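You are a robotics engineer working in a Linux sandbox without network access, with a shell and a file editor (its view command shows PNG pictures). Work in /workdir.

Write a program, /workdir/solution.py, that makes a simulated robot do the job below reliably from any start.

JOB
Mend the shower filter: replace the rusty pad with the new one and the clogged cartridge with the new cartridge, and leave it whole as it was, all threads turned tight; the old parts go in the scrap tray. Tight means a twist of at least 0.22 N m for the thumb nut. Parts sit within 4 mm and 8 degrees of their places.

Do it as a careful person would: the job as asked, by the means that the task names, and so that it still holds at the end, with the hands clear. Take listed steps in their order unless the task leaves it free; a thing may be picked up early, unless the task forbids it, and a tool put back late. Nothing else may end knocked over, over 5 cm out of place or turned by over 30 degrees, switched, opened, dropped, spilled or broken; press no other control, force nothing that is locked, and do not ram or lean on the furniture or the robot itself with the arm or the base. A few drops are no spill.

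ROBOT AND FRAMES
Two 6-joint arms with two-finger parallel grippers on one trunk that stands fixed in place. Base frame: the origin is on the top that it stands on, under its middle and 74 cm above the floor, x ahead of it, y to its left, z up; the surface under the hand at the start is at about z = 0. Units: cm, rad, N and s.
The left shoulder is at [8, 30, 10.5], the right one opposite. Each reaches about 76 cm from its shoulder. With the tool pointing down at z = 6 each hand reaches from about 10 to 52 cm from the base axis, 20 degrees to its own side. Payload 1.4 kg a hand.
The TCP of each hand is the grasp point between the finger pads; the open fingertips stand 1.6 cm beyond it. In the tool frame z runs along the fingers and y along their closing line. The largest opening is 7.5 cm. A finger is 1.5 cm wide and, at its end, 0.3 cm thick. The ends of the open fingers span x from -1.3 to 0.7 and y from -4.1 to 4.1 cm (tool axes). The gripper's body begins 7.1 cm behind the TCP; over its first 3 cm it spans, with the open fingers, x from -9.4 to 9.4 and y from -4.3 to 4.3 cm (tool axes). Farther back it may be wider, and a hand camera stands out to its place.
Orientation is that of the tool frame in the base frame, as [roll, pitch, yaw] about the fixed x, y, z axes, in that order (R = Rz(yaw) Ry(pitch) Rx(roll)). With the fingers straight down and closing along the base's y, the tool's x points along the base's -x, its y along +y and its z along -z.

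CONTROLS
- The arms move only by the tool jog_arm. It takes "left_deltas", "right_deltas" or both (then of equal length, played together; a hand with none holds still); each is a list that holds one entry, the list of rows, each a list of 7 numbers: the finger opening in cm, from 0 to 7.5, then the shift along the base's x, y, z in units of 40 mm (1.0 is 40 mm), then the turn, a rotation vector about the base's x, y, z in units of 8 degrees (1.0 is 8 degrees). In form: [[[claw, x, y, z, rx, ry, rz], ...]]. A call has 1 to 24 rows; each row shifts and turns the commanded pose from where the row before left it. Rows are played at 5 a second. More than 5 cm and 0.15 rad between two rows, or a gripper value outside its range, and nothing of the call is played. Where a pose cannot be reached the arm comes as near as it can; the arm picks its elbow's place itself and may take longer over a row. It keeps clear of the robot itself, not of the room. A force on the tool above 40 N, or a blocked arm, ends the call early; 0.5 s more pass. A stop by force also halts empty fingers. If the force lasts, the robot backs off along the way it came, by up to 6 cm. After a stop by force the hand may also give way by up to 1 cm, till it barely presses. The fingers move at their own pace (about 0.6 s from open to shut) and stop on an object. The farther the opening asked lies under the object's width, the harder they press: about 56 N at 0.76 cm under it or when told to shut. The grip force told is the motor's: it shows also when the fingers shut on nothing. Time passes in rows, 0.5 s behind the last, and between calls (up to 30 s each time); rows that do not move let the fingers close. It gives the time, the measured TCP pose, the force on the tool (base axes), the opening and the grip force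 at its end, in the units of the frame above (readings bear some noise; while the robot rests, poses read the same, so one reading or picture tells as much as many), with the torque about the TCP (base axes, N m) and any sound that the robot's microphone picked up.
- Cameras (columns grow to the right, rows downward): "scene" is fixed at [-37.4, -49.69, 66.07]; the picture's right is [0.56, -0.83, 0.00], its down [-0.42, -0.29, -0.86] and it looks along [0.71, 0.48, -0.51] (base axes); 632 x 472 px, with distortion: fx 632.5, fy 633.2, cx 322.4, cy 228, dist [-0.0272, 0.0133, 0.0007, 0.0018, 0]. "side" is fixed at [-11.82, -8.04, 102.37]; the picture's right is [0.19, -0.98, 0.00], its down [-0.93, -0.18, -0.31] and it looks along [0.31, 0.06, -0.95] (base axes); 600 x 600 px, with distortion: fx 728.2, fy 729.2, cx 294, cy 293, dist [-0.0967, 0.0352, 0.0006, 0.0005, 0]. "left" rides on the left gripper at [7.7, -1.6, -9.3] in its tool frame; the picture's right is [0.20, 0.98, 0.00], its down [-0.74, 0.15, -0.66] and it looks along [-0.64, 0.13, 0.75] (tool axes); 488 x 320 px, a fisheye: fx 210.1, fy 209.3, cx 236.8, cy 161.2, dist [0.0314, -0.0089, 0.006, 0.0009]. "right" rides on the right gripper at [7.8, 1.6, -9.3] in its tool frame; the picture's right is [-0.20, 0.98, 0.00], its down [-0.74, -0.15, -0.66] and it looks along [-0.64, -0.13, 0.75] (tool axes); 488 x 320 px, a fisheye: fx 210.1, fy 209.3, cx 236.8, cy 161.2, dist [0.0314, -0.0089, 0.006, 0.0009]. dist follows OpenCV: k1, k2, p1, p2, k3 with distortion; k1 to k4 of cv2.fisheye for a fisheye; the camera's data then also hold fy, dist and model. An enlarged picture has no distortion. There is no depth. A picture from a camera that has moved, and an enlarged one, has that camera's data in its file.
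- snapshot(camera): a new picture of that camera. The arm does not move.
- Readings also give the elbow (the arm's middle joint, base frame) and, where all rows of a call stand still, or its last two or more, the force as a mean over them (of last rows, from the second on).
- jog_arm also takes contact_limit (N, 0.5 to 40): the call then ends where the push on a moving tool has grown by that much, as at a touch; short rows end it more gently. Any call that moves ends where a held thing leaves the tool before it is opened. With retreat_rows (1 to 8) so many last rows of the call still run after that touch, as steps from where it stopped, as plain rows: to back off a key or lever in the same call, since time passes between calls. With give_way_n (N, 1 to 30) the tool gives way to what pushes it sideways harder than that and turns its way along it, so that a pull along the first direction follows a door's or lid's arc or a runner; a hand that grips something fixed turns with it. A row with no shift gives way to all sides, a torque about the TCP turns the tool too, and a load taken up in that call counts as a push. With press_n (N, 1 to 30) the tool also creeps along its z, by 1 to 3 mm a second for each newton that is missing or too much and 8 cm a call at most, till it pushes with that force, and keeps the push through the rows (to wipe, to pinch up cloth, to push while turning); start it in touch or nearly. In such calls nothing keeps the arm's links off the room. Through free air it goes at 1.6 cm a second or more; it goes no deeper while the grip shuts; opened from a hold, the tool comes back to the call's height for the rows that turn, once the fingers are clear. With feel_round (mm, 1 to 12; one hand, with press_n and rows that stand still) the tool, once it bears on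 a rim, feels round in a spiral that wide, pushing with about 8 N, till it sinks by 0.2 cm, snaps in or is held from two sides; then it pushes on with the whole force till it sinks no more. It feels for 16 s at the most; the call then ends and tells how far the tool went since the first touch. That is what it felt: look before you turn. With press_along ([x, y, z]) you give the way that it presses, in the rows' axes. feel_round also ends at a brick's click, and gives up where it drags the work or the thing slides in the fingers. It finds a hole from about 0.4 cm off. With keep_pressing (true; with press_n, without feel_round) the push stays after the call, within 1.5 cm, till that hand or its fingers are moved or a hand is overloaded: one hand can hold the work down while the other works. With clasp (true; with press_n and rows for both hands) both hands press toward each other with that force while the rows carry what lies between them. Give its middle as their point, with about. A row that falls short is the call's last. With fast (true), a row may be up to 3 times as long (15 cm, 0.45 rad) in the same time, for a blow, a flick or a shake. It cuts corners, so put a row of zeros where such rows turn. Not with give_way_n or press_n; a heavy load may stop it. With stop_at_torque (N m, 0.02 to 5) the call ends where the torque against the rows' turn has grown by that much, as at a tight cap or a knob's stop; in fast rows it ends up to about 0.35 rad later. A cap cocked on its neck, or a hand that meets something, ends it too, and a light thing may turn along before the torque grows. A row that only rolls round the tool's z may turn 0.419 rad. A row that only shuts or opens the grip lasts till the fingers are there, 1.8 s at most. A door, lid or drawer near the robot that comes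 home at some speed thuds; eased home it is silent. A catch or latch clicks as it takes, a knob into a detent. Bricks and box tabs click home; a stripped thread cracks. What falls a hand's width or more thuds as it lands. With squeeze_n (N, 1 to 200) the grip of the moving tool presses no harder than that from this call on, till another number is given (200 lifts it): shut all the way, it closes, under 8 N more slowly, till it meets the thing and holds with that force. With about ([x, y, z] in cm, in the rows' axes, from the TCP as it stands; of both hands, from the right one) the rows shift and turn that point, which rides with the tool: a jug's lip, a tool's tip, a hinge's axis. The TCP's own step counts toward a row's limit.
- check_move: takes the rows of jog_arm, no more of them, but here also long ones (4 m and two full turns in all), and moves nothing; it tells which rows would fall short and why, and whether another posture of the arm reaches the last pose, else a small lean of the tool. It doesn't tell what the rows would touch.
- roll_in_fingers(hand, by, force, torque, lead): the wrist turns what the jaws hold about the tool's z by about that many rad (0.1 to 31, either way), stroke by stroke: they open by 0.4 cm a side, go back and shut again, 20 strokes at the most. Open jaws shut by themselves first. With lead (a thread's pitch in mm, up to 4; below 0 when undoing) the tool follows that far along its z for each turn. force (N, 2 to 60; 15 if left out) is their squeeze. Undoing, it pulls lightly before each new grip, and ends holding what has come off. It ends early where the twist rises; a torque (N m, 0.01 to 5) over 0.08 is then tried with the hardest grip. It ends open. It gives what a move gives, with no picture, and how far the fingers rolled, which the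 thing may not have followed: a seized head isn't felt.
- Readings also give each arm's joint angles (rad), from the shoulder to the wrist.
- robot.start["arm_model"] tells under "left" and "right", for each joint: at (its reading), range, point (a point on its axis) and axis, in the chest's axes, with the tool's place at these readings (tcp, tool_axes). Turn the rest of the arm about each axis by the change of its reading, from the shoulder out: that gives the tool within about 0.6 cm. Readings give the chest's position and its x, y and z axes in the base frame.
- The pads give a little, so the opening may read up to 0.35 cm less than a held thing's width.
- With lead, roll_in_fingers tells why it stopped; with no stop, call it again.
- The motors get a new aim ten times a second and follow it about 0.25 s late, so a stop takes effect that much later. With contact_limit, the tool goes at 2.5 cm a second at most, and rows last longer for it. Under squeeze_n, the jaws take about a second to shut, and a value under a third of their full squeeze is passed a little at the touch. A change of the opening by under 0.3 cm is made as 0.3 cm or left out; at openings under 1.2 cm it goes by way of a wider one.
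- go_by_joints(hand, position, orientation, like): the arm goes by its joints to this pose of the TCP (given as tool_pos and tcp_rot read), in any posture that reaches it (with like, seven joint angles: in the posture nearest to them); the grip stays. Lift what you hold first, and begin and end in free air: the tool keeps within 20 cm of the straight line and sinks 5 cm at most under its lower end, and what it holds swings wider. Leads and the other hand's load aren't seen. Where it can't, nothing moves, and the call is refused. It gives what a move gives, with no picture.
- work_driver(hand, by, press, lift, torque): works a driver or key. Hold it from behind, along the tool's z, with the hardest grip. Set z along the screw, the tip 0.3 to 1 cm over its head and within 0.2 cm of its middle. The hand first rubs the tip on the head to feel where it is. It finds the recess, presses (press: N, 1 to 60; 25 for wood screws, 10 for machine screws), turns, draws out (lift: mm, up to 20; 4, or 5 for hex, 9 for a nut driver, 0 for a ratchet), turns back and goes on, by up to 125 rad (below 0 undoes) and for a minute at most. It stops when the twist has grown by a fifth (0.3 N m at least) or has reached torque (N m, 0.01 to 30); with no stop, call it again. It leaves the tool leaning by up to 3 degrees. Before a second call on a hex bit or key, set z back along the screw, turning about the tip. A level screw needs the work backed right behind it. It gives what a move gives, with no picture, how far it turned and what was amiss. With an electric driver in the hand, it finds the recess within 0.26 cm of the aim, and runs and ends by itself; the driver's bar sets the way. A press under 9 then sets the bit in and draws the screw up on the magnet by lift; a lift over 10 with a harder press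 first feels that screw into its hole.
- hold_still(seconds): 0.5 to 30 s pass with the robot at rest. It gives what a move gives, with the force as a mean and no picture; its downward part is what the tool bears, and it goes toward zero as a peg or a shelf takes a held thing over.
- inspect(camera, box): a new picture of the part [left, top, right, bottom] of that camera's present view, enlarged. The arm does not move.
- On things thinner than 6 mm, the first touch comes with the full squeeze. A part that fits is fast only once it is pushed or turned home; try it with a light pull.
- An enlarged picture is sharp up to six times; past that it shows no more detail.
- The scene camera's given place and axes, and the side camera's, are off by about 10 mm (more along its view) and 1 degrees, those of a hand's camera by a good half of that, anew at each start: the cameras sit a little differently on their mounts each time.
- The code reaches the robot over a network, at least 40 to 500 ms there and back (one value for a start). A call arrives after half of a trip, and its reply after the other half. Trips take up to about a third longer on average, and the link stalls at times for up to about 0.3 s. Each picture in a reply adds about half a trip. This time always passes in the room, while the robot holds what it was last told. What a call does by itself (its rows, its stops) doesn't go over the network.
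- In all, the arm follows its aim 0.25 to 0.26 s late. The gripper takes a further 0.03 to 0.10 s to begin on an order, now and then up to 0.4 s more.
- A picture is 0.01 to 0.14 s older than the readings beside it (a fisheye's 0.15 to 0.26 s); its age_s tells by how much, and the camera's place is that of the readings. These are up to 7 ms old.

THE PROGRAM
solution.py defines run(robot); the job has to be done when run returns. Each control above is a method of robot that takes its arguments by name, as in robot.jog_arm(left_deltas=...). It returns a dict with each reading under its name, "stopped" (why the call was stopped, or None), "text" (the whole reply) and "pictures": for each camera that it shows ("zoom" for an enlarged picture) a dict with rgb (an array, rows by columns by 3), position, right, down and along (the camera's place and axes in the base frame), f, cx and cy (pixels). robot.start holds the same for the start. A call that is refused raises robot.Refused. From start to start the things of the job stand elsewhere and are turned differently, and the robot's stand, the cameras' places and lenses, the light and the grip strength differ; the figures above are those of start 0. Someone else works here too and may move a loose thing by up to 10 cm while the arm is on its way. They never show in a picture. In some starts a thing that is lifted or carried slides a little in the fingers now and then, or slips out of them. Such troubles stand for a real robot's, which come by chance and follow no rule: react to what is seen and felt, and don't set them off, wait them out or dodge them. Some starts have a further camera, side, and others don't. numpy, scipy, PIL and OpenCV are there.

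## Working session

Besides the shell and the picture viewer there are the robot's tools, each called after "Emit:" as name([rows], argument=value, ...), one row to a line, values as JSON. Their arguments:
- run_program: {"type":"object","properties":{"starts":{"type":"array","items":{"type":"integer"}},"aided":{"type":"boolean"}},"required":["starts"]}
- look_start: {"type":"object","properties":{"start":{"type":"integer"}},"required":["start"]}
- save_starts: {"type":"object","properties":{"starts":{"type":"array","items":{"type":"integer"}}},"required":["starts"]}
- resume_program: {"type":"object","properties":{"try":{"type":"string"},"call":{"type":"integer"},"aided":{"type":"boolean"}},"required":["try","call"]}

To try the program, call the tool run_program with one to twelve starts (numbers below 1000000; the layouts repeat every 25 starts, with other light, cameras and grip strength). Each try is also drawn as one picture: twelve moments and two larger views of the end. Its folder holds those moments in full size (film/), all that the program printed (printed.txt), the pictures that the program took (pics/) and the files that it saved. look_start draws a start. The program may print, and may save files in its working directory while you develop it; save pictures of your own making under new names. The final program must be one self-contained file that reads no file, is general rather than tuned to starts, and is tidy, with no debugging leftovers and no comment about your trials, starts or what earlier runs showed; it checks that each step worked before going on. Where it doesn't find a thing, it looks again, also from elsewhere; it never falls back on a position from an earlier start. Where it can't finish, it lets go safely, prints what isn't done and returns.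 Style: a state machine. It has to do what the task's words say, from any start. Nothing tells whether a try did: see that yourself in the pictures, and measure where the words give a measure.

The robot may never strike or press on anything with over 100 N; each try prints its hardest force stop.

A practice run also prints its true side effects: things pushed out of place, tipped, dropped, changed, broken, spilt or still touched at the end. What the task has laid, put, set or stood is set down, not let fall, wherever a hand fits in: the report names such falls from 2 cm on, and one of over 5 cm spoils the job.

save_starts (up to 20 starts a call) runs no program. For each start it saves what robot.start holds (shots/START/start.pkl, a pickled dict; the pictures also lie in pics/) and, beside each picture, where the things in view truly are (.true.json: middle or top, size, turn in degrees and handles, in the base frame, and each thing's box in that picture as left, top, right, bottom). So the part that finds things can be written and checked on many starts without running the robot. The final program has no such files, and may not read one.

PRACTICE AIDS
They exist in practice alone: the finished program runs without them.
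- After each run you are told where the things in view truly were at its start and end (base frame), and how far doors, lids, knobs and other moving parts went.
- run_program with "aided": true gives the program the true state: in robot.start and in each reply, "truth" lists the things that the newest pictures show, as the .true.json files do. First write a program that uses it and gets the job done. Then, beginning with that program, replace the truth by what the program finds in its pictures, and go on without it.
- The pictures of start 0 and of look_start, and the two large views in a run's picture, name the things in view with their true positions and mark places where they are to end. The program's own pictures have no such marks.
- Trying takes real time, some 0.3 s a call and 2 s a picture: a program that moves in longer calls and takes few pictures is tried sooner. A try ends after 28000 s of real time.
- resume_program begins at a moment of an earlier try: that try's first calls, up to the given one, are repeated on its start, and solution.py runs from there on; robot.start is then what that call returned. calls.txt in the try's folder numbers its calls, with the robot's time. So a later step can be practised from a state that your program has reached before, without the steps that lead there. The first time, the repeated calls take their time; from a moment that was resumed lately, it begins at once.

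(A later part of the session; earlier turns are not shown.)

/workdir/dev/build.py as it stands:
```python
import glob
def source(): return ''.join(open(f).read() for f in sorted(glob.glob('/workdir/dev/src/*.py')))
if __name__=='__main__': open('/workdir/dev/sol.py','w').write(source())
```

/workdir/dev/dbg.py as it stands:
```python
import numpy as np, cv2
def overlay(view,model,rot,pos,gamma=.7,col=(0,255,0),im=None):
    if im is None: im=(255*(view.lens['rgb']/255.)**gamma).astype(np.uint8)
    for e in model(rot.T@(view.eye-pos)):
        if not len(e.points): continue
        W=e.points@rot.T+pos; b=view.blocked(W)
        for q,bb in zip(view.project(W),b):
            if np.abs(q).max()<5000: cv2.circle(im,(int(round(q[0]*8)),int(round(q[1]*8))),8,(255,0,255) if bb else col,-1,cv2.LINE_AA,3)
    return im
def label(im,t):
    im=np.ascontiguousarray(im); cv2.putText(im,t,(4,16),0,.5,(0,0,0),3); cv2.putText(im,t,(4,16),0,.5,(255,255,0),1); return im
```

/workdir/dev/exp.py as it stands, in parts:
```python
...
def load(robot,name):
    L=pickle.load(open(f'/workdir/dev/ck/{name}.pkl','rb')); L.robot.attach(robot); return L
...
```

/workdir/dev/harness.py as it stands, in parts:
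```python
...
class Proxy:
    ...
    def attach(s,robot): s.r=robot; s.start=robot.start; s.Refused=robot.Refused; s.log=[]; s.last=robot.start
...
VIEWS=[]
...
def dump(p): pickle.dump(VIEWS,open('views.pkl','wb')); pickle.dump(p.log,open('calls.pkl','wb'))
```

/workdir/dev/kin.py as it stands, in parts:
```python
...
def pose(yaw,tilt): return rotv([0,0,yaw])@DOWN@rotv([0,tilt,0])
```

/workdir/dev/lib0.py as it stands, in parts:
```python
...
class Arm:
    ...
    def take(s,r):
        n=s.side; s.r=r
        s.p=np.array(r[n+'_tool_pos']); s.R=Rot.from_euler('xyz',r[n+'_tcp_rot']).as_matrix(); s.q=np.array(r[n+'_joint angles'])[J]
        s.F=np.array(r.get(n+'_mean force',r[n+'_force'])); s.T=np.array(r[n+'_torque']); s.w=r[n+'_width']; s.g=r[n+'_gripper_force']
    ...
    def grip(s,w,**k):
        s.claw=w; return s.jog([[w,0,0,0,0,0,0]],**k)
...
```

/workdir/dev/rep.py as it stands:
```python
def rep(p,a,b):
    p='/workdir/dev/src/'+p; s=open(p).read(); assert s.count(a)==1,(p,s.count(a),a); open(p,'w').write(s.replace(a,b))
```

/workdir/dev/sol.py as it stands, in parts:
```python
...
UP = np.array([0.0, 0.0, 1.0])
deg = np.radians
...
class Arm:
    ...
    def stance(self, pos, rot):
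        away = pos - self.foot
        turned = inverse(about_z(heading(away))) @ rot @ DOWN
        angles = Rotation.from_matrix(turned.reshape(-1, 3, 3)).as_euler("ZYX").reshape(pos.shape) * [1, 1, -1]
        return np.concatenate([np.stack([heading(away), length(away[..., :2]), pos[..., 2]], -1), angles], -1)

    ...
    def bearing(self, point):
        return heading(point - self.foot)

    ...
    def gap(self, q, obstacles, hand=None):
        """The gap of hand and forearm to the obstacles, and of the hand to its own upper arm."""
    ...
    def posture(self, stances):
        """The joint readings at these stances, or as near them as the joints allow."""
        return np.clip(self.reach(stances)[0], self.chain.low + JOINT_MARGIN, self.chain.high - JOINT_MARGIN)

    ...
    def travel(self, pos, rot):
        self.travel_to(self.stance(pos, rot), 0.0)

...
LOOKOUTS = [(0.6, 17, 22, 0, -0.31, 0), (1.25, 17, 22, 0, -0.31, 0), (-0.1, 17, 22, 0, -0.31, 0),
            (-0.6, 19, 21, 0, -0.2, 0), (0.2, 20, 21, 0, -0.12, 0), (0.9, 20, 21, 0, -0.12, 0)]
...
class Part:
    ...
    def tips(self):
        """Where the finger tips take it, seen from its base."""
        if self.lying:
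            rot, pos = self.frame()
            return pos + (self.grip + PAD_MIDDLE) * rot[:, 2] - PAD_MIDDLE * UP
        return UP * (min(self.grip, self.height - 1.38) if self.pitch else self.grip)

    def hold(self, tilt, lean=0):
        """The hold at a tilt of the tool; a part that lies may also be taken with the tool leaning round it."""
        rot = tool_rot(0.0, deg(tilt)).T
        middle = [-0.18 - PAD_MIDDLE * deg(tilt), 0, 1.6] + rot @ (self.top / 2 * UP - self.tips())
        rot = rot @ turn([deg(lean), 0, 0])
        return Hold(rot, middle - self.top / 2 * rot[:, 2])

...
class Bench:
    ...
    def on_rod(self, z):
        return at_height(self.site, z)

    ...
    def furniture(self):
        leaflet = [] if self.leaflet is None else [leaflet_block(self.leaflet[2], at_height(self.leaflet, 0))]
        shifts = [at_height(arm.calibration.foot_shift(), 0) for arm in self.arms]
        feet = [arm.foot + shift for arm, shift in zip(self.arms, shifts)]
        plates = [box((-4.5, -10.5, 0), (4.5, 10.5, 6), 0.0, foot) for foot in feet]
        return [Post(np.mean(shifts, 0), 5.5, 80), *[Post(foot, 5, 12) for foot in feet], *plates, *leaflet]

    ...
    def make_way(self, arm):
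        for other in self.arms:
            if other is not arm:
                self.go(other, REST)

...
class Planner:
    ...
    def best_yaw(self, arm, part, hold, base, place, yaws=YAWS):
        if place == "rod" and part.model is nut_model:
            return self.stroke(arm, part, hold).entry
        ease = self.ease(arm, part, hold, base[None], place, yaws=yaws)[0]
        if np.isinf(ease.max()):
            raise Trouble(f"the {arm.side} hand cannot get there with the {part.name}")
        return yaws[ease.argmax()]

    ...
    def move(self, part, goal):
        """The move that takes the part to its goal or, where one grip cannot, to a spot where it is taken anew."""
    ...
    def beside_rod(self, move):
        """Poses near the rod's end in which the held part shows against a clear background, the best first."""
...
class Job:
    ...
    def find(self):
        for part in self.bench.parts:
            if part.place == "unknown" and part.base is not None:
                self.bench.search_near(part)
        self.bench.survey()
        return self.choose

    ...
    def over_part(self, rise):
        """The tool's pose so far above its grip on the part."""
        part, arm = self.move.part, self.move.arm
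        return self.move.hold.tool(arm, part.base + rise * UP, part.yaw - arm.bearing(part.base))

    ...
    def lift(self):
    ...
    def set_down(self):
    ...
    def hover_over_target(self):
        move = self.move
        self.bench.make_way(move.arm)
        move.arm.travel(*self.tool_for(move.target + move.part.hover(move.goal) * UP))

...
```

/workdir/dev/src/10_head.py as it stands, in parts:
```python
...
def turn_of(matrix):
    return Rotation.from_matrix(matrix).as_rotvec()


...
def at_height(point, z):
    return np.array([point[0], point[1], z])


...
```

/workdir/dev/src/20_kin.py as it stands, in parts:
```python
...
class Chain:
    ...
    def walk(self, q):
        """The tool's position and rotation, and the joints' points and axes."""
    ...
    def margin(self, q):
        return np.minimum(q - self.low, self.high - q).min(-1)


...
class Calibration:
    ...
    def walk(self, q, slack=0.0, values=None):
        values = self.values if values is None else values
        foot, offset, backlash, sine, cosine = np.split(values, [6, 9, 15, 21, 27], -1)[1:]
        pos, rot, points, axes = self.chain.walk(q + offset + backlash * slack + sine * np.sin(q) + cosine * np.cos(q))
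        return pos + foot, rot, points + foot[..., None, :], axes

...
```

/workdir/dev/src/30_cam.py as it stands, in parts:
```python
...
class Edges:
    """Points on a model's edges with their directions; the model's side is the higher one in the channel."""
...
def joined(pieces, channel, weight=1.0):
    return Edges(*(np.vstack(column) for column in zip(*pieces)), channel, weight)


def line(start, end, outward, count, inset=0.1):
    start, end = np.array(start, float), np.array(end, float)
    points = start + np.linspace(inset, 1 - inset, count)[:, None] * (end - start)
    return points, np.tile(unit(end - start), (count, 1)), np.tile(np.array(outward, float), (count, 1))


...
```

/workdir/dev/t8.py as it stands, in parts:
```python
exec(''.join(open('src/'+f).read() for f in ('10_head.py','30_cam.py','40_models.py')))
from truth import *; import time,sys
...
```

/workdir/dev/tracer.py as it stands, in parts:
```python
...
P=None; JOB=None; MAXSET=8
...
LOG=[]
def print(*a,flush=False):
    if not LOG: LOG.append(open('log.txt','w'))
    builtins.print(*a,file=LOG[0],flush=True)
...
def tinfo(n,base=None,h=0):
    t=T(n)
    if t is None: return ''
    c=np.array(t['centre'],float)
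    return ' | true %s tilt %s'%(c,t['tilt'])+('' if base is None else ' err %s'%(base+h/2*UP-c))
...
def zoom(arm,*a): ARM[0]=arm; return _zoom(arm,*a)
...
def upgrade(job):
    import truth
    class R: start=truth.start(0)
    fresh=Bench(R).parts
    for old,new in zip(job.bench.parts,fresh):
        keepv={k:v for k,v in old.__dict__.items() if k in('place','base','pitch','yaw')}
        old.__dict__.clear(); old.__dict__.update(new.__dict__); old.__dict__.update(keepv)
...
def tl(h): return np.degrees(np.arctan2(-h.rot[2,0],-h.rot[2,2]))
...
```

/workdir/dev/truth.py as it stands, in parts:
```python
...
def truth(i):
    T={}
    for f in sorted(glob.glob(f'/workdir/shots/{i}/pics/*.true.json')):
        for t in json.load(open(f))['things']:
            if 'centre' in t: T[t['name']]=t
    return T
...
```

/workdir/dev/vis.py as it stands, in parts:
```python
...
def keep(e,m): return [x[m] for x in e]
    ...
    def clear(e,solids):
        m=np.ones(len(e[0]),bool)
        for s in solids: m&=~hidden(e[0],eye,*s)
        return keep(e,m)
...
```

```bash
cd /workdir/runs; ls 036_start71 | head -50; grep -v TEXT 036_start71/log.txt | cut -c1-200 | sed -n 1,140p
```

```text
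calls.pkl
calls.txt
ck_0000_calibrate.pkl
ck_0020_survey.pkl
ck_0040_refine.pkl
ck_0088_choose.pkl
ck_0088_take.pkl
ck_0091_unscrew.pkl
ck_0198_lift.pkl
ck_0199_set_down.pkl
ck_0211_choose.pkl
ck_0211_take.pkl
ck_0218_lift.pkl
ck_0219_set_down.pkl
ck_0220_recover.pkl
ck_0221_choose.pkl
ck_0221_find.pkl
ck_0224_choose.pkl
ck_0224_take.pkl
ck_0234_lift.pkl
ck_0238_set_down.pkl
ck_0243_lay_aside.pkl
ck_0243_recover.pkl
ck_0245_set_down.pkl
ck_0250_lay_aside.pkl
ck_0250_recover.pkl
ck_0252_set_down.pkl
ck_0257_lay_aside.pkl
ck_0257_recover.pkl
ck_0259_set_down.pkl
ck_0264_lay_aside.pkl
ck_0264_recover.pkl
ck_0266_set_down.pkl
ck_0271_lay_aside.pkl
ck_0271_recover.pkl
ck_0273_set_down.pkl
ck_0278_lay_aside.pkl
ck_0278_recover.pkl
ck_0280_set_down.pkl
ck_0285_lay_aside.pkl
ck_0285_recover.pkl
ck_0287_set_down.pkl
ck_0292_recover.pkl
log.txt
printed.txt
solution.py
clock 06:27:49
[0 t0 real0 cpu0] calibrate
   fingers l v0 0.97/70 True
   fingers r v1 0.99/71 True
   snap l (-35,18,22,1,-19) v2
   sight l (-34,17,22,-1,-18) v3 0.91/132 True tip off mm [-1.92 -5.97  6.04] [0.98 0.8  1.  ]
   sight l (-72,19,22,30,-27) v4 0.86/135 True tip off mm [1.53 1.61 2.82] [1.   0.66 1.  ]
   sight l (-36,17,22,-2,-28) v5 0.87/132 True tip off mm [ 1.12  2.13 -0.52] [0.89 0.78 1.  ]
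   sight l (-14,16,20,-32,-28) v6 0.91/138 True tip off mm [-0.92  0.01  2.09] [0.96 0.8  1.  ]
   sight r (45,21,24,-3,-30) v7 0.92/131 True tip off mm [ -6.43 -11.74 -10.92] [1.  0.8 1. ]
   sight r (20,18,19,26,-28) v8 0.91/137 True tip off mm [-3.38  0.82 -2.01] [0.98 0.82 0.97]
   sight r (67,20,22,-10,-26) v9 0.91/133 True tip off mm [-0.01  0.58  2.24] [1.   0.79 1.  ]
   site [24.37  0.26  0.01]  | true [23.5  0.   9.1] tilt 0
[20 t28 real34 cpu2] survey
   snap r (34,18,22,0,-21) v10
   square leaflet_model v11 1.00/22 [ 51.36 -11.57   0.35] [(np.float64(1.0), 22), (np.float64(0.42), 26), (np.float64(0.42), 33), (np.float64(0.41), 27)]  | true [ 50.6 -11.9  13.3] tilt 0
   square tray_model v12 0.48/44 None [(np.float64(0.48), 44), (np.float64(0.38), 39), (np.float64(0.4), 40), (np.float64(0.38), 47)]  | true [38.7 25.8  1.5] tilt 0
   look r new pad  v13 1.00/64 at [ 24.88 -22.87   0.03] moved [-0.17  0.08  0.03]  | true [ 24.2 -22.9   1. ] tilt 0 err [0.68 0.03 0.03]
   rusty new pad False
   look r new cartridge  v14 0.86/94 at [ 28.98 -10.5   -0.17] moved [ 0.33  0.3  -0.17]  | true [ 28.3 -10.5   3. ] tilt 0 err [ 0.68 -0.   -0.17]
   rusty new cartridge False
   snap r (72,18,22,-1,-22) v15
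   square leaflet_model v16 0.78/23 None [(np.float64(0.29), 38), (np.float64(0.51), 35), (np.float64(0.78), 23), (np.float64(0.28), 39)]  | true [ 50.6 -11.9  13.3] tilt 0
   square tray_model v17 0.71/38 None [(np.float64(0.71), 38), (np.float64(0.5), 48), (np.float64(0.45), 44), (np.float64(0.27), 48)]  | true [38.7 25.8  1.5] tilt 0
   snap r (-6,19,22,-0,-20) v18
   square leaflet_model v19 0.59/37 None [(np.float64(0.59), 37), (np.float64(0.3), 37), (np.float64(0.25), 48), (np.float64(0.18), 44)]  | true [ 50.6 -11.9  13.3] tilt 0
   snap l (-34,17,22,1,-19) v20
   square leaflet_model v21 0.93/14 None [(np.float64(0.44), 25), (np.float64(0.86), 14), (np.float64(0.92), 13), (np.float64(0.93), 14)]  | true [ 50.6 -11.9  13.3] tilt 0
   square tray_model v22 1.00/48 [39.1  26.06  2.81] [(np.float64(1.0), 48), (np.float64(0.56), 45), (np.float64(0.25), 48), (np.float64(0.64), 44)]  | true [38.7 25.8  1.5] tilt 0
   snap l (-72,17,22,0,-18) v23
   square leaflet_model v24 0.94/16 None [(np.float64(0.81), 21), (np.float64(0.94), 16), (np.float64(0.67), 18), (np.float64(0.55), 20)]  | true [ 50.6 -11.9  13.3] tilt 0
   snap l (6,17,22,0,-18) v25
   square leaflet_model v26 0.45/29 None [(np.float64(0.35), 46), (np.float64(0.36), 28), (np.float64(0.37), 27), (np.float64(0.45), 29)]  | true [ 50.6 -11.9  13.3] tilt 0
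   snap r (-34,21,21,0,-16) v27
   square leaflet_model v28 0.85/20 None [(np.float64(0.85), 20), (np.float64(0.74), 23), (np.float64(0.61), 23), (np.float64(0.5), 20)]  | true [ 50.6 -11.9  13.3] tilt 0
   snap r (11,23,21,0,-14) v29
   square leaflet_model v30 0.88/32 [ 51.31 -11.41   0.35] [(np.float64(0.88), 32), (np.float64(0.24), 33), (np.float64(0.39), 33), (np.float64(0.39), 31)]  | true [ 50.6 -11.9  13.3] tilt 0
[40 t62 real79 cpu10] refine
   sight l (-68,17,22,-29,-29) v31 0.90/120 True tip off mm [ 0.31 -0.48  1.7 ] [0.98 0.74 1.  ]
   sight l (-103,16,22,15,-33) v32 0.90/140 True tip off mm [0.36 0.95 2.47] [0.96 0.82 0.94]
   sight l (-59,26,21,21,-17) v33 0.90/128 True tip off mm [0.46 0.3  1.84] [0.96 0.8  1.  ]
   sight l (-41,33,21,-39,-20) v34 0.88/101 True tip off mm [0.66 1.68 0.51] [0.96 0.68 1.  ]
   sight l (-58,34,22,-31,-25) v35 0.92/113 True tip off mm [-0.54  1.36  1.43] [1.   0.84 1.  ]
   sight l (-59,35,22,30,-26) v36 0.97/102 True tip off mm [-1.77 -0.21  0.8 ] [1.   0.95 1.  ]
   sight l (-59,34,21,1,-24) v37 0.90/113 True tip off mm [ 0.11 -0.35  1.73] [1.  0.8 1. ]
   sight l (-58,35,22,-120,26) v38 0.88/91 True tip off mm [-0.88 -0.21 -0.46] [0.88 0.88  nan]
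   sight l (-58,35,21,118,26) v39 0.98/84 True tip off mm [-0.25  0.51  0.11] [1.   0.96  nan]
   sight r (38,34,19,60,-37) v40 0.65/97 False tip off mm [ 3.96 -7.62  2.51] [0.73 0.15 1.  ]
   sight r (59,23,17,48,-36) v41 0.90/82 True tip off mm [-0.61 -2.16  4.43] [0.91 0.71 1.  ]
   sight r (16,35,17,71,-36) v42 0.60/141 False tip off mm [-4.87 14.11 -8.9 ] [0.3  0.66 0.8 ]
   sight r (33,28,19,31,-37) v43 0.91/139 True tip off mm [ 3.07  2.67 -0.43] [0.98 0.82 0.94]
   sight r (78,19,20,-32,-36) v44 0.86/138 True tip off mm [0.63 0.69 1.72] [0.87 0.76 0.97]
   sight r (74,21,21,-32,-27) v45 0.91/134 True tip off mm [ 1.7  -1.41 -0.69] [0.98 0.8  1.  ]
   sight r (60,35,22,-31,-25) v46 0.99/111 True tip off mm [ 2.15 -0.55 -0.01] [1.   0.98 1.  ]
   sight r (58,35,22,30,-24) v47 0.93/112 True tip off mm [ 0.43 -1.78 -0.58] [1.   0.85 1.  ]
   sight r (59,35,22,0,-25) v48 0.91/107 True tip off mm [0.29 0.11 0.76] [1.   0.81 1.  ]
   sight r (58,35,21,-127,25) v49 0.94/87 True tip off mm [-0.76  0.95  0.45] [1.  0.9 nan]
   sight r (59,35,22,118,26) v50 0.86/90 True tip off mm [0.17 1.02 0.89] [0.9  0.82  nan]
   snap l (29,18,20,-33,-31) v51
   square tray_model v52 1.00/48 [38.83 26.42  2.81] [(np.float64(1.0), 48), (np.float64(1.0), 48), (np.float64(0.6), 48), (np.float64(0.35), 48)]  | true [38.7 25.8  1.5] tilt 0
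[88 t156 real165 cpu14] take thumb nut left rod>table [22. 14.  0.] tilt -25 
[91 t163 real170 cpu14] unscrew
   swings 122/0.02/0.01 119/0.08/-0.10 119/0.03/-0.09 119/0.04/-0.05 119/0.08/-0.01 119/0.08/-0.04 120/0.07/-0.04 120/0.02/0.02 119/0.06/-0.04 119/0.07/-0.06 120/0.11/-0.07 120/0.09/0.00 119/0.12/0.00
[198 t411 real477 cpu15] lift
[199 t412 real478 cpu15] set_down
   hand l thumb nut v53 0.76/63 shift [-0.09 -0.08  0.32] turn [ 0.13 -0.67] w 3.42  | true [21.3 13.7  4.4] tilt 1 err [0.56 0.37 0.13]
   lowered, off [ 0.01  0.07 -0.11] F [ 0.8 -0.5  0.2] w 3.42
   touch True base [22.05 14.06  0.21] F [-0.4  0.6 -1. ] w 3.42
   look l thumb nut  v54 0.83/72 at [22.06 14.01  0.21] moved [ 0.01 -0.06 -0.01]  | true [21.5 13.8  0.9] tilt 0 err [0.56 0.21 0.21]
[211 t424 real498 cpu16] take sealing ring right rod>table [ 11.5 -10.5   0. ] tilt -25 
[218 t440 real510 cpu16] lift
[219 t442 real513 cpu16] set_down
!! 220 set_down: the right hand has lost its load
[220 t447 real519 cpu16] recover
[221 t448 real520 cpu16] find
   snap r (43,19,15,54,-8) v55
   look r sealing ring  v56 0.86/70 at [ 15.51 -12.96   0.01] moved [ 0.03 -0.16  0.01]  | true [ 14.6 -13.1   0.5] tilt 180 err [ 0.91  0.14 -0.04]
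[224 t450 real524 cpu17] take filter bell right rod>table [ 32.5 -38.5   0. ] tilt -30 
[234 t464 real534 cpu17] lift
[238 t471 real545 cpu17] set_down
   hand r filter bell v57 0.40/42 NONE w 5.67  | true [ 31.4 -38.3   9.6] tilt 1 err [1.05 0.12 2.85]
!! 243 set_down: something holds the right hand back
[243 t480 real559 cpu17] recover
[243 t480 real559 cpu17] lay_aside
   hand r filter bell v58 0.45/42 NONE w 5.67  | true [ 31.2 -38.5   8.3] tilt 3 err [1.15 0.06 2.66]
[245 t482 real563 cpu17] set_down
   hand r filter bell v59 0.36/61 NONE w 5.67  | true [ 28.1 -38.3   9.5] tilt 4 err [ 0.99 -0.11  2.78]
!! 250 set_down: something holds the right hand back
[250 t488 real574 cpu17] recover
[250 t488 real574 cpu17] lay_aside
   hand r filter bell v60 0.27/60 NONE w 5.67  | true [ 27.7 -38.5   8. ] tilt 4 err [ 1.1  -0.2   2.77]
[252 t490 real578 cpu18] set_down
   hand r filter bell v61 0.34/61 NONE w 5.67  | true [ 31.2 -38.5   9.5] tilt 5 err [1.25 0.1  2.68]
!! 257 set_down: something holds the right hand back
[257 t497 real589 cpu18] recover
[257 t497 real589 cpu18] lay_aside
   hand r filter bell v62 0.38/61 NONE w 5.67  | true [ 31.1 -38.5   8.3] tilt 4 err [1.25 0.15 2.63]
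[259 t499 real593 cpu18] set_down
   hand r filter bell v63 0.34/61 NONE w 5.67  | true [ 34.7 -38.5   9.7] tilt 5 err [ 1.21 -0.03  2.6 ]
!! 264 set_down: something holds the right hand back
[264 t506 real606 cpu19] recover
[264 t506 real606 cpu19] lay_aside
   hand r filter bell v64 0.36/61 NONE w 5.67  | true [ 34.8 -38.4   8.5] tilt 5 err [ 1.07 -0.12  2.56]
[266 t508 real609 cpu19] set_down
   hand r filter bell v65 0.32/41 NONE w 5.67  | true [ 24.6 -41.9   9.9] tilt 4 err [ 1.07 -0.19  2.78]
!! 271 set_down: something holds the right hand back
[271 t514 real619 cpu19] recover
[271 t514 real619 cpu19] lay_aside
   hand r filter bell v66 0.32/60 NONE w 5.67  | true [ 24.4 -41.9   8.1] tilt 5 err [ 1.09 -0.14  2.74]
[273 t516 real623 cpu19] set_down
   hand r filter bell v67 0.36/61 NONE w 5.67  | true [ 27.9 -42.    9.6] tilt 4 err [ 1.25 -0.11  2.72]
!! 278 set_down: something holds the right hand back
[278 t523 real633 cpu20] recover
[278 t523 real633 cpu20] lay_aside
   hand r filter bell v68 0.41/61 NONE w 5.67  | true [ 27.8 -41.9   8.5] tilt 4 err [ 1.16 -0.02  2.65]
[280 t524 real638 cpu20] set_down
   hand r filter bell v69 0.43/61 NONE w 5.67  | true [ 28.1 -38.3   9.6] tilt 5 err [ 1.03 -0.2   2.73]
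!! 285 set_down: something holds the right hand back
[285 t532 real651 cpu20] recover
[285 t532 real651 cpu20] lay_aside
   hand r filter bell v70 0.44/61 NONE w 5.67  | true [ 27.9 -38.3   8.2] tilt 5 err [ 0.95 -0.23  2.75]
[287 t534 real655 cpu20] set_down
   hand r filter bell v71 0.34/61 NONE w 5.67  | true [ 27.5 -38.8   9.4] tilt 6 err [1.38 0.25 2.7 ]
!! 292 set_down: something holds the right hand back
[292 t543 real670 cpu21] recover
end: calls 292 t 542.8 real 670 cpu 21 setbacks 9
```

```bash
cd /workdir/runs; for r in 036_start44 036_start69; do echo == $r; grep -v TEXT $r/log.txt | cut -c1-170 | awk '/take filter bell .* table>rod/{f=1} f' | head -34; done; echo; grep -v TEXT 036_start40/log.txt | cut -c1-170 | awk '/take filter bell/{f=1} f' | head -40
```

```text
== 036_start44
[466 t784 real972 cpu21] take filter bell right table>rod [22.89 -5.4   4.  ] tilt -30 
   look r filter bell  v81 0.94/86 at [ 39.66 -31.8   -0.13] moved [ 0.13 -0.08  0.15]  | true [ 40.6 -31.    5.1] tilt 0 err [-0.94 -0.8  -0.13]
   look r filter bell  v82 0.88/86 at [ 39.81 -31.68   0.02] moved [0.15 0.11 0.14]  | true [ 40.6 -31.    5.1] tilt 0 err [-0.79 -0.68  0.02]
[479 t802 real987 cpu21] lift
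[480 t804 real990 cpu21] thread
   hand r filter bell v83 0.41/61 NONE w 5.66  | true [19.7 -1.6 20.5] tilt 13 err [-0.7  -0.71  2.44]
   hand r filter bell v84 0.38/61 NONE w 5.66  | true [27.9 -7.5 20.4] tilt 13 err [-0.78 -0.83  2.4 ]
   hand r filter bell v85 0.30/61 NONE w 5.66  | true [20.7 -9.3 20.4] tilt 12 err [-0.78 -0.7   2.46]
   hand r filter bell v86 0.18/61 NONE w 5.66  | true [23.6 -4.5 21.1] tilt 45 err [1.34 2.11 1.23]
   hand r filter bell v87 0.36/45 NONE w 5.66  | true [22.5 -6.1 21.6] tilt 39 err [1.28 2.03 1.57]
!! 490 thread: the filter bell does not show in the fingers
[490 t820 real1023 cpu22] recover
[490 t820 real1023 cpu22] lay_aside
   hand r filter bell v88 0.25/61 NONE w 5.66  | true [22.5 -6.1 21.6] tilt 39 err [1.28 2.03 1.57]
[491 t820 real1025 cpu22] set_down
   hand r filter bell v89 0.17/60 NONE w 5.66  | true [ 24.6 -28.3  10.6] tilt 42 err [ 1.05 -2.72  1.56]
   lowered, off [ 0.14 -0.25  0.52] F [0.3 0.1 5.1] w 5.66
   touch False base [ 25.62 -30.69  -1.95] F [0.4 0.  2.8] w 5.66
!! 507 set_down: the filter bell finds nothing to stand on
[507 t840 real1060 cpu23] recover
[507 t840 real1060 cpu23] lay_aside
   hand r filter bell v90 0.27/60 NONE w 5.66  | true [ 23.1 -27.3  12.8] tilt 80 err [ 1.61 -3.46 -0.92]
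[509 t842 real1064 cpu23] set_down
   hand r filter bell v91 0.23/61 NONE w 5.66  | true [ 23.8 -27.8  13.1] tilt 77 err [ 1.74 -3.5  -0.76]
   lowered, off [ 0.03 -0.    0.  ] F [ 0.1  1.  -0.6] w 5.66
   touch False base [ 25.62 -31.5   -1.62] F [-0.6  0.7 -0.1] w 5.66
!! 523 set_down: the filter bell finds nothing to stand on
[523 t856 real1081 cpu23] recover
[523 t856 real1081 cpu23] lay_aside
   hand r filter bell v92 0.23/61 NONE w 5.66  | true [ 23.8 -28.   13. ] tilt 77 err [ 1.67 -3.54 -0.65]
[525 t858 real1087 cpu24] set_down
   hand r filter bell v93 0.20/60 NONE w 5.66  | true [ 23.9 -28.   13.1] tilt 77 err [ 1.74 -3.48 -0.69]
   lowered, off [-0.05  0.05  0.  ] F [-0.1 -0.2  0.1] w 5.66
   touch False base [ 25.51 -31.43  -1.51] F [ 0.1  0.3 -0.2] w 5.66
== 036_start69
[474 t780 real942 cpu21] take filter bell right table>rod [22.73 -5.21  4.  ] tilt -30 
   look r filter bell  v88 0.93/86 at [ 39.67 -31.7   -0.5 ] moved [-0.02  0.05 -0.18]  | true [ 41.4 -31.4   5.1] tilt 0 err [-1.73 -0.3  -0.5 ]
   look r filter bell  v89 0.92/86 at [ 39.63 -31.69  -0.44] moved [-0.04  0.01  0.06]  | true [ 41.4 -31.4   5.1] tilt 0 err [-1.77 -0.29 -0.44]
[485 t797 real955 cpu21] lift
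[486 t799 real959 cpu21] thread
   hand r filter bell v90 0.39/61 NONE w 5.68  | true [19.1 -2.2 20. ] tilt 2 err [-0.6  -0.12  2.76]
   hand r filter bell v91 0.36/61 NONE w 5.68  | true [21.2 -5.6 20.9] tilt 16 err [ 0.44 -0.84  2.47]
   hand r filter bell v92 0.49/41 NONE w 5.68  | true [ 26.2 -11.8  19.6] tilt 11 err [-0.99  0.11  2.64]
   hand r filter bell v93 0.41/61 NONE w 5.68  | true [26.4 -0.5 19.7] tilt 1 err [-0.44 -0.12  2.67]
   hand r filter bell v94 0.30/61 NONE w 5.68  | true [23.  -5.1 20. ] tilt 2 err [-0.42 -0.05  2.78]
!! 496 thread: the filter bell does not show in the fingers
[496 t814 real990 cpu22] recover
[496 t814 real990 cpu22] lay_aside
   hand r filter bell v95 0.26/61 NONE w 5.68  | true [23.  -5.1 20. ] tilt 2 err [-0.42 -0.05  2.78]
[497 t814 real992 cpu22] set_down
   hand r filter bell v96 0.40/43 NONE w 5.65  | true [ 26.7 -30.9   9.2] tilt 2 err [-1.2  -0.47  3.25]
!! 502 set_down: something holds the right hand back
[502 t824 real1007 cpu23] recover
[502 t824 real1007 cpu23] lay_aside
   hand r filter bell v97 0.36/61 NONE w 5.65  | true [ 26.5 -31.    7.3] tilt 5 err [-0.94 -0.65  3.13]
[504 t826 real1010 cpu23] set_down
!! 505 set_down: the right hand has lost its load
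[505 t829 real1015 cpu23] recover
[506 t830 real1016 cpu23] find
   snap r (3,25,15,-13,-19) v98
   snap r (-48,30,18,68,-16) v99
   look r filter bell p90 v100 0.88/85 at [ 28.47 -26.88  -0.63] moved [ 0.48  1.14 -0.63] yaw 155  | true [ 29.8 -27.    2.9] tilt 90 err [-1.33  0.12 -0.63]
   look r filter bell p-90 v101 0.54/85 NONE  | true [ 29.8 -27.    2.9] tilt 90 err [-1.38 -0.04 -0.21]
[511 t836 real1023 cpu24] take filter bell right table>table [ 39.5 -31.5   0. ] tilt -30 pitch -90>0 tilt2 60
   look r filter bell p-90 v102 0.94/84 at [ 28.36 -27.38  -0.16] moved [-0.1  -0.5   0.47] yaw -25  | true [ 29.8 -27.    2.9] tilt 90 err [-1.44 -0.38 -0.16]
   look r filter bell p-90 v103 0.85/80 at [ 28.22 -27.32  -0.16] moved [-0.14  0.06 -0.  ] yaw -26  | true [ 29.8 -27.    2.9] tilt 90 err [-1.58 -0.32 -0.16]
[522 t849 real1033 cpu25] lift
[524 t853 real1037 cpu25] set_down
   lowered, off [ 0.1  -0.07  0.06] F [ 0.   0.2 -0.5] w 5.72

[240 t449 real586 cpu14] take filter bell right rod>table [ 22. -42.   0.] tilt -30 
[250 t462 real598 cpu14] lift
[254 t469 real617 cpu14] set_down
!! 255 set_down: the right hand has lost its load
[255 t472 real622 cpu14] recover
[256 t473 real623 cpu14] find
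   snap r (11,22,14,9,-10) v46
   look r filter bell  v47 0.27/81 NONE  | true [ 30.2 -28.1   3.9] tilt 105 err [-0.73 -0.21  1.15]
   look r filter bell p180 v48 0.33/81 NONE  | true [ 30.2 -28.1   3.9] tilt 105 err [-1.   -0.29  1.06]
   look r filter bell p90 v49 0.52/85 NONE  | true [ 30.2 -28.1   3.9] tilt 105 err [ 1.53  0.25 -1.62]
   look r filter bell p-90 v50 0.55/87 at [ 31.82 -27.91  -0.24] moved [ 0.46  0.   -0.24] yaw -153  | true [ 30.2 -28.1   3.9] tilt 105 err [ 1.62  0.19 -1.24]
   look r filter bell p90 v51 0.32/85 NONE  | true [ 30.2 -28.1   3.9] tilt 105 err [ 5.59  2.01 -1.04]
   look r filter bell p-90 v52 0.34/85 NONE  | true [ 30.2 -28.1   3.9] tilt 105 err [ 4.76  1.76 -1.17]
   snap r (52,29,19,-50,-30) v53
   look r filter bell  v54 0.54/84 NONE  | true [ 30.2 -28.1   3.9] tilt 105 err [ 5.12 10.47  0.69]
   look r filter bell p180 v55 0.46/85 NONE  | true [ 30.2 -28.1   3.9] tilt 105 err [ 4.85 10.54  0.58]
   look r filter bell  v56 0.30/86 NONE  | true [ 30.2 -28.1   3.9] tilt 105 err [ 0.01 -4.03  1.08]
   look r filter bell p180 v57 0.27/85 NONE  | true [ 30.2 -28.1   3.9] tilt 105 err [ 0.11 -3.01  1.23]
   look r filter bell p90 v58 0.46/85 NONE  | true [ 30.2 -28.1   3.9] tilt 105 err [ 1.57 -0.27 -0.85]
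   look r filter bell p-90 v59 0.47/85 NONE  | true [ 30.2 -28.1   3.9] tilt 105 err [ 1.25 -0.07 -0.74]
   look r filter bell p90 v60 0.44/75 NONE  | true [ 30.2 -28.1   3.9] tilt 105 err [14.97  6.3  -1.  ]
   look r filter bell p-90 v61 0.32/75 NONE  | true [ 30.2 -28.1   3.9] tilt 105 err [14.75  6.4  -1.01]
   look r filter bell p90 v62 0.38/84 NONE  | true [ 30.2 -28.1   3.9] tilt 105 err [14.94  4.28 -1.09]
   look r filter bell p-90 v63 0.35/85 NONE  | true [ 30.2 -28.1   3.9] tilt 105 err [15.52  3.53 -1.01]
   look r filter bell p90 v64 0.31/85 NONE  | true [ 30.2 -28.1   3.9] tilt 105 err [10.21  8.31 -1.07]
   look r filter bell p-90 v65 0.41/85 NONE  | true [ 30.2 -28.1   3.9] tilt 105 err [11.04  7.72 -1.21]
   snap r (61,17,18,-30,-33) v66
   look r filter bell  v67 0.69/78 at [ 39.23 -12.6   -0.1 ] moved [ 0.82  0.15 -0.1 ]  | true [ 30.2 -28.1   3.9] tilt 105 err [ 9.03 15.5   1.1 ]
   look r filter bell p180 v68 0.49/76 NONE  | true [ 30.2 -28.1   3.9] tilt 105 err [ 8.8  15.67  0.98]
[272 t484 real644 cpu17] take spreader disc right rod>table [36.   3.5  0. ] tilt -25 
[280 t496 real653 cpu17] lift
[282 t499 real657 cpu17] set_down
   hand r spreader disc v69 0.86/65 shift [0.17 0.04 0.06] turn [0.42 0.02] w 4.42  | true [35.4  2.5  4. ] tilt 0 err [ 0.44  0.92 -0.02]
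   lowered, off [0.12 0.18 0.32] F [-0.8 -0.9  1. ] w 4.42
   touch True base [36.24  3.7   0.  ] F [0.4 1.4 0.3] w 4.42
   look r spreader disc  v70 0.84/70 at [36.15  3.73  0.04] moved [-0.1   0.03  0.04]  | true [35.7  2.8  0.6] tilt 0 err [0.45 0.93 0.04]
[296 t513 real675 cpu18] take clogged cartridge right rod>tray [21.62 14.8   0.4 ] tilt -25 
[305 t526 real686 cpu18] lift
[308 t531 real693 cpu18] set_down
   snap r (70,47,11,0,-25) v71
```

```bash
cd /workdir/runs; for r in 030_* 035_* 036_*; do n=$(grep -c '^!!' $r/log.txt); if [ $n -gt 0 ]; then echo "== $r: $(grep -E '^!!|\] take' $r/log.txt | awk '/\] take/{p=$6" "$7" "$9} /^!!/{ $1=""; print p":"$0}' | head -3 | cut -c1-110 | tr '\n' '|')"; fi; done; cat 036_start60/printed.txt | tail -20
```

```text
== 030_start1: new pad table>rod: 359 seat: something holds the right hand back|thumb nut table>rod: 669 The filter is mended.|
== 030_start11: new pad table>rod: 377 seat: something holds the right hand back|thumb nut table>rod: 693 The filter is mended.|
== 030_start13: filter bell rod>table: 255 set_down: the right hand has lost its load|filter bell rod>table: 301 find: not to be seen: filter bell|filter bell rod>table: 346 find: not to be seen: filter bell|
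== 030_start14: thumb nut table>rod: 673 The filter is mended.|
== 030_start15: thumb nut rod>table: 192 set_down: the right hand has lost its load|sealing ring rod>table: 206 set_down: the right hand has lost its load|new pad table>rod: 368 seat: something holds the right hand back|
== 030_start17: new pad table>rod: 411 seat: something holds the right hand back|thumb nut table>rod: 753 The filter is mended.|
== 030_start18: thumb nut table>rod: 666 The filter is mended.|
== 030_start2: thumb nut table>rod: 699 The filter is mended.|
== 030_start4: filter bell table>rod: 485 thread: the left hand has lost its load|filter bell table>rod: 504 thread: the filter bell does not show in the fingers|filter bell table>rod: 568 take: something holds the left hand back|
== 030_start5: new pad table>rod: 401 seat: something holds the right hand back|thumb nut table>rod: 738 The filter is mended.|
== 030_start7: filter bell table>rod: 460 thread: the filter bell has slid too far in the fingers|thumb nut table>rod: 675 The filter is mended.|
== 030_start8: new pad table>rod: 362 thread: the left hand has lost its load|sealing ring table>rod: 506 take: something holds the right hand back|thumb nut table>rod: 677 The filter is mended.|
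== 035_start31: thumb nut table>rod: 630 The filter is mended.|
== 035_start34: thumb nut table>rod: 543 take: the thumb nut is not where it was|thumb nut table>rod: 696 The filter is mended.|
== 035_start40: new pad table>rod: 424 seat: something holds the right hand back|new pad table>rod: 425 lay_aside: the right hand has lost its load|sealing ring table>rod: 532 thread: the right hand cannot get there with the sealing ring|
== 035_start41: filter bell table>rod: 477 take: the filter bell is not where it was|thumb nut table>rod: 692 The filter is mended.|
== 035_start42: rusty pad rod>table: 334 lift: the right arm was stopped: stopped in row 1 (right hand): the held thing left t|rusty pad rod>table: 336 lay_aside: there is no room for the rusty pad on the table|rusty pad rod>table: 337 lay_aside: there is no room for the rusty pad on the table|
== 035_start43: spreader disc rod>table: 272 set_down: the right hand cannot get there with the spreader disc|spreader disc rod>table: 273 lay_aside: there is no room for the spreader disc on the table|spreader disc rod>table: 274 lay_aside: there is no room for the spreader disc on the table|
== 035_start44: clogged cartridge rod>tray: 292 lift: the left hand has lost its load|spreader disc table>rod: 460 thread: the left hand cannot get there with the spreader disc|spreader disc table>rod: 462 lay_aside: there is no room for the spreader disc on the table|
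== 035_start45: rusty pad table>tray: 392 lift: the left hand has lost its load|new pad table>rod: 434 lift: the right arm was stopped: stopped in row 2 (right hand): the held thing left the|thumb nut table>rod: 775 The filter is mended.|
== 035_start46: new pad table>rod: 395 seat: the right arm was stopped: stopped in row 1 (right hand): the held thing left the|thumb nut table>rod: 726 The filter is mended.|
== 035_start47: rusty pad rod>table: 302 set_down: the right hand cannot get there with the rusty pad|rusty pad rod>table: 303 lay_aside: there is no room for the rusty pad on the table|rusty pad rod>table: 304 lay_aside: there is no room for the rusty pad on the table|
== 035_start48: rusty pad rod>table: 304 lift: the left arm was stopped: stopped in row 1 (left hand): the held thing left the|rusty pad rod>table: 306 lay_aside: there is no room for the rusty pad on the table|rusty pad rod>table: 308 lay_aside: there is no room for the rusty pad on the table|
== 035_start49: thumb nut table>rod: 722 The filter is mended.|
== 036_start40: filter bell rod>table: 255 set_down: the right hand has lost its load|new pad table>rod: 388 take: something holds the right hand back|new pad table>rod: 391 take: the right arm was stopped on its way: stopped in row 6 (right hand): the force on|
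== 036_start42: thumb nut table>rod: 693 The filter is mended.|
== 036_start43: thumb nut table>rod: 667 The filter is mended.|
== 036_start44: spreader disc table>rod: 433 take: the spreader disc is not where it was|filter bell table>rod: 490 thread: the filter bell does not show in the fingers|filter bell table>rod: 507 set_down: the filter bell finds nothing to stand on|
== 036_start47: clogged cartridge rod>tray: 266 lift: the right hand has lost its load|thumb nut table>rod: 633 The filter is mended.|
== 036_start48: rusty pad table>tray: 319 take: something holds the left hand back|rusty pad table>tray: 324 take: the rusty pad is not where it was|new pad table>rod: 376 seat: something holds the right hand back|
== 036_start53: new pad table>rod: 358 take: something holds the right hand back|new pad table>table: 366 take: something holds the right hand back|new pad table>table: 370 take: the left arm cannot go there|
== 036_start56: spreader disc rod>table: 248 set_down: the right hand has lost its load|clogged cartridge rod>tray: 265 lift: the left hand has lost its load|new pad table>rod: 378 seat: something holds the right hand back|
== 036_start60: new cartridge table>rod: 486 thread: the right hand has lost its load|sealing ring table>rod: 630 thread: the left hand has lost its load|thumb nut table>rod: 900 The filter is mended.|
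== 036_start62: sealing ring table>rod: 472 take: the sealing ring is not where it was|thumb nut table>rod: 632 The filter is mended.|
== 036_start69: filter bell table>rod: 496 thread: the filter bell does not show in the fingers|filter bell table>rod: 502 set_down: something holds the right hand back|filter bell table>rod: 505 set_down: the right hand has lost its load|
== 036_start71: sealing ring rod>table: 220 set_down: the right hand has lost its load|filter bell rod>table: 243 set_down: something holds the right hand back|filter bell rod>table: 250 set_down: something holds the right hand back|
!! 486 thread: the right hand has lost its load
!! 630 thread: the left hand has lost its load
!! 900 The filter is mended.
end: calls 900 t 1353.2 real 1743 cpu 24 setbacks 2
```

```bash
cd /workdir/runs; grep -v TEXT 036_start53/log.txt | cut -c1-190 | awk '/^\[352/{f=1} f' | head -30; echo; grep -v TEXT 036_start48/log.txt | cut -c1-190 | awk '/^\[314/{f=1} f' | head -16; cat ../dev/harness.py; ls 036_start53 | head -5
```

```text
[352 t594 real715 cpu18] take new pad right table>rod [22.75 -4.79  4.  ] tilt 20 
   look r new pad  v61 1.00/64 at [ 11.65 -20.02   0.38] moved [-0.32  0.03  0.35]  | true [ 12.2 -20.1   1. ] tilt 0 err [-0.55  0.08  0.38]
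   STOP r 358 stopped in row 3 (right hand): the arm was blocked; the commanded pose is now the measured one (61,11,5,-16,20)
!! 358 take: something holds the right hand back
[358 t605 real724 cpu18] recover
[360 t607 real726 cpu19] take new pad right table>table [ 22. -35.   0.] tilt -10 
   look r new pad  v62 1.00/64 at [ 11.66 -20.     0.36] moved [ 0.01  0.01 -0.02]  | true [ 12.2 -20.1   1. ] tilt 0 err [-0.54  0.1   0.36]
!! 366 take: something holds the right hand back
[366 t614 real732 cpu19] recover
[368 t616 real735 cpu20] take new pad left table>table [39.5 35.   0. ] tilt -35 
!! 370 take: the left arm cannot go there
[370 t622 real739 cpu20] recover
[371 t622 real740 cpu21] take new pad left table>table [39.5 35.   0. ] tilt -35 
!! 372 take: the left arm cannot go there
[372 t624 real743 cpu22] recover
[373 t625 real745 cpu23] take new pad left table>table [39.5 35.   0. ] tilt -35 
!! 374 take: the left arm cannot go there
[374 t627 real746 cpu23] recover
[375 t628 real748 cpu24] take new pad left table>table [39.5 35.   0. ] tilt -35 
!! 376 take: the left arm cannot go there
[376 t630 real749 cpu24] recover
[377 t631 real750 cpu25] take new pad left table>table [39.5 35.   0. ] tilt -35 
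!! 378 take: the left arm cannot go there
[378 t632 real751 cpu25] recover
[379 t633 real753 cpu26] take new pad left table>table [39.5 35.   0. ] tilt -35 
!! 380 take: the left arm cannot go there
[380 t635 real754 cpu26] recover
[381 t636 real756 cpu27] take new pad left table>table [39.5 35.   0. ] tilt -35 
!! 382 take: the left arm cannot go there
[382 t638 real757 cpu27] recover

[314 t682 real811 cpu15] take rusty pad left table>tray [21.52 41.21  0.4 ] tilt -25 
   look l rusty pad  v52 1.00/72 at [18.49 24.62  0.01] moved [-0.03  0.08 -0.01]  | true [17.8 24.6  1. ] tilt 0 err [0.69 0.02 0.01]
!! 319 take: something holds the left hand back
[319 t691 real818 cpu15] recover
[321 t693 real820 cpu15] take rusty pad left table>tray [21.52 41.21  0.4 ] tilt -25 
   look l rusty pad  v53 0.06/72 NONE  | true [12.4 18.4  1. ] tilt 0 err [ 3.35  6.21 -0.09]
!! 324 take: the rusty pad is not where it was
[324 t700 real826 cpu16] recover
[325 t702 real827 cpu16] find
   snap l (-38,25,14,83,-6) v54
   look l rusty pad  v55 0.99/71 at [13.2  18.65  0.09] moved [-0.09  0.13  0.09]  | true [12.4 18.4  1. ] tilt 0 err [0.8  0.25 0.09]
   rusty rusty pad True
[328 t708 real833 cpu16] take rusty pad left table>tray [21.52 41.21  0.4 ] tilt -10 
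   look l rusty pad  v56 1.00/71 at [13.2  18.37  0.05] moved [-0.   -0.28 -0.04]  | true [12.4 18.4  1. ] tilt 0 err [ 0.8  -0.03  0.05]
   look l rusty pad  v57 1.00/71 at [13.16 18.33  0.08] moved [-0.04 -0.04  0.03]  | true [12.4 18.4  1. ] tilt 0 err [ 0.76 -0.07  0.08]
[337 t723 real845 cpu16] lift
"""dev harness: logging proxy, checkpoints, overlays"""
import sys,pickle,os,time,traceback; sys.path.insert(0,'/workdir/dev')
import numpy as np, cv2
import sol
from dbg import *
np.set_printoptions(precision=2,suppress=True,linewidth=220)
class Proxy:
    def __init__(s,robot): s.r=robot; s.start=robot.start; s.Refused=robot.Refused; s.n=0; s.log=[]; s.truth={}; s.last=robot.start; s.see(robot.start)
    def see(s,r):
        t=r.get('truth')
        if t:
            for x in (t if isinstance(t,list) else t.values()):
                if isinstance(x,dict) and 'centre' in x: s.truth[x['name']]=x
    def __getstate__(s): return dict(n=s.n,truth=s.truth)
    def __setstate__(s,d): s.__dict__.update(d)
    def attach(s,robot): s.r=robot; s.start=robot.start; s.Refused=robot.Refused; s.log=[]; s.last=robot.start
    def __getattr__(s,name):
        if name.startswith('_') or name in ('r','log','start'): raise AttributeError(name)
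        f=getattr(s.r,name)
        def call(**k):
            r=f(**k); s.n+=1; s.see(r); s.last=r if 't' in r else s.last
            s.log.append((s.n,name,k,{a:b for a,b in r.items() if a!='pictures'}))
            return r
        return call
    def T(s,n): return np.array(s.truth[n]['centre'],float)
VIEWS=[]
def keep(view,tag,**k): VIEWS.append(dict(pic=view.lens,eye=view.eye,axes=view.axes,tag=tag,**k))
def dump(p): pickle.dump(VIEWS,open('views.pkl','wb')); pickle.dump(p.log,open('calls.pkl','wb'))
calls.txt
ck_0000_calibrate.pkl
ck_0020_survey.pkl
ck_0032_refine.pkl
ck_0074_choose.pkl
```

View /workdir/start0/pics/000_scene.png

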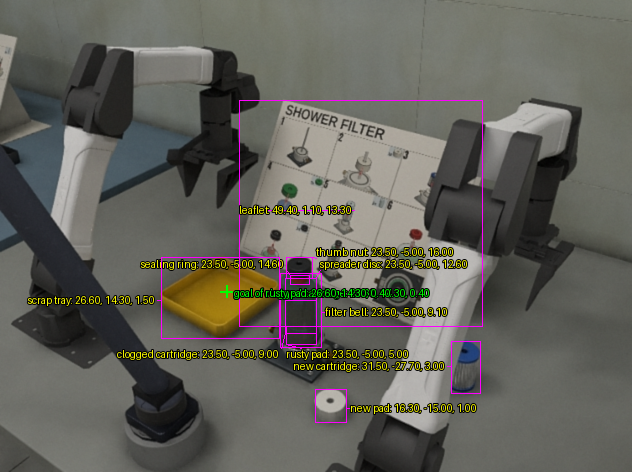

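```bash
cd /workdir/dev; python3 - <<'E'
from rep import rep
rep('30_cam.py','''    return Edges(*(np.vstack(column) for column in zip(*pieces)), channel, weight)''','''    return Edges(*(np.vstack(column) for column in zip(np.zeros((3, 0, 3)), *pieces)), channel, weight)''')
E
python3 build.py
cat > e1.py <<'E'
import tracer; from tracer import *
def rows_to(arm,pos,rot,frm=None):
    q=arm.posture(arm.stance(pos,rot)); p1,r1=arm.chain.walk(q)[:2]; p0,r0=arm.chain.walk(arm.q if frm is None else frm)[:2]
    return [float(arm.claw),*map(float,(p1-p0)/4),*map(float,turn_of(r1@r0.T)/deg(8))],q
def go(robot,ck,fn):
    LOG.clear(); harness.VIEWS.clear()
    J,name=pickle.load(open(ck,'rb')); P=J.robot; P.attach(robot); upgrade(J); tracer.P=P; tracer.JOB=J
    try: fn(J,P)
    except Exception: both(traceback.format_exc())
    finally: dump(P)
def foot(J,P):
    m=J.move; arm=m.arm; part=m.part; B=J.bench
    B.make_way(arm); arm.grip(part.opening)
    for tilt,yaw in ((20,-15),(-10,None)):
        m.hold=part.hold(tilt)
        y=deg(yaw) if yaw is not None else J.planner.best_yaw(arm,part,m.hold,part.base,'table')
        part.yaw=arm.bearing(part.base)+y
        arm.travel(*J.over_part(5.0))
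        rows=[];q=None
        for h in (4,3,2,1,0):
            r,q=rows_to(arm,*J.over_part(h),q); rows.append(r)
            print('h',h,'gap',arm.gap(q,B.furniture()),'self',arm.gap(q,[]),'margin',arm.chain.margin(q),q)
        print(tilt,np.degrees(y),P.check_move(**{arm.side+'_deltas':[rows]})['text'])
        for h in np.arange(4.5,-.1,-.5):
            s=arm.line(*J.over_part(h),rest=2); off=arm.pose()[0]-J.over_part(h)[0]
            print(h,'off',off,'F',arm.force,'T',arm.torque,s)
            if s or off[2]>.6: break
        cv2.imwrite('foot%d.png'%tilt,P.inspect(camera='scene',box=[250,200,620,470])['pictures']['zoom']['rgb'][...,::-1])
        arm.line(*J.over_part(5))
    B.go(arm,LOOKOUTS[0])
def slides(J,P):
    B=J.bench; nut,ring,bell,disc,oc,op,npad,nc=B.parts
    for part,trials in ((bell,[(2.7,0,0),(1.5,0.7,0),(3.3,0,12)]),(nc,[(1.0,0,0),(1.4,0.0,0),(0.6,0.7,-10)]),(disc,[(.45,.5,0)]),(nut,[(.5,.4,0)])):
        for dz,dx,dt in trials:
            m=J.move=J.planner.move(part,'rod'); arm=m.arm; nominal=m.grasp; tilt=round(tl(nominal)); home=part.base.copy()
            true=replace(part,grip=part.grip+dz).hold(tilt+dt); true.pos=true.pos+dx*true.rot[:,0]
            m.hold=true; J.take(); J.lift(); true=m.hold
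            m.hold=nominal; m.yaw=J.planner.best_yaw(arm,part,nominal,B.on_rod(part.seat),'rod'); poses=J.planner.beside_rod(m); m.hold=true
            for k,(pos,rot) in enumerate(poses):
                try: arm.travel(pos+(dz if k==len(poses)-1 else 0)*UP,rot)
                except Trouble as e: print(e); continue
                shot(arm,part,nominal,true,P,'beside%d'%k)
            m.goal,m.target='table',at_height(home,0)
            m.yaw=J.planner.best_yaw(arm,part,true,m.target,'table'); J.hover_over_target(); shot(arm,part,nominal,true,P,'table')
            meas=J.measure; J.measure=lambda: False; J.set_down(); del J.measure
            if part.place=='unknown': J.find()
def shot(arm,part,nominal,true,P,tag):
    pos,rot=arm.pose(); fr=rot@nominal.rot; base=pos+rot@nominal.pos; above=part.top-part.tips()[2]
    v=arm.zoom(base+(part.top-above*.7)/2*fr[:,2],1.2*part.size+0.8+.35*above)
    keep(v,'slid',name=part.name,hold=(nominal.rot,nominal.pos),true=(true.rot,true.pos),pose=(pos,rot),width=arm.width,where=tag,truth={a:dict(t) for a,t in P.truth.items()})
    print('shot',part.name,tag,tinfo(part.name,pos+rot@(true.pos+part.top/2*true.rot[:,2])))
E
cat > /workdir/solution.py <<'E'
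import sys; sys.path.insert(0,'/workdir/dev')
import e1
def both(J,P):
    try: e1.foot(J,P)
    except Exception as e: print(repr(e))
    e1.slides(J,P)
def run(robot): e1.go(robot,'/workdir/runs/036_start53/ck_0352_take.pkl',both)
E
```

```text
(no output)
```

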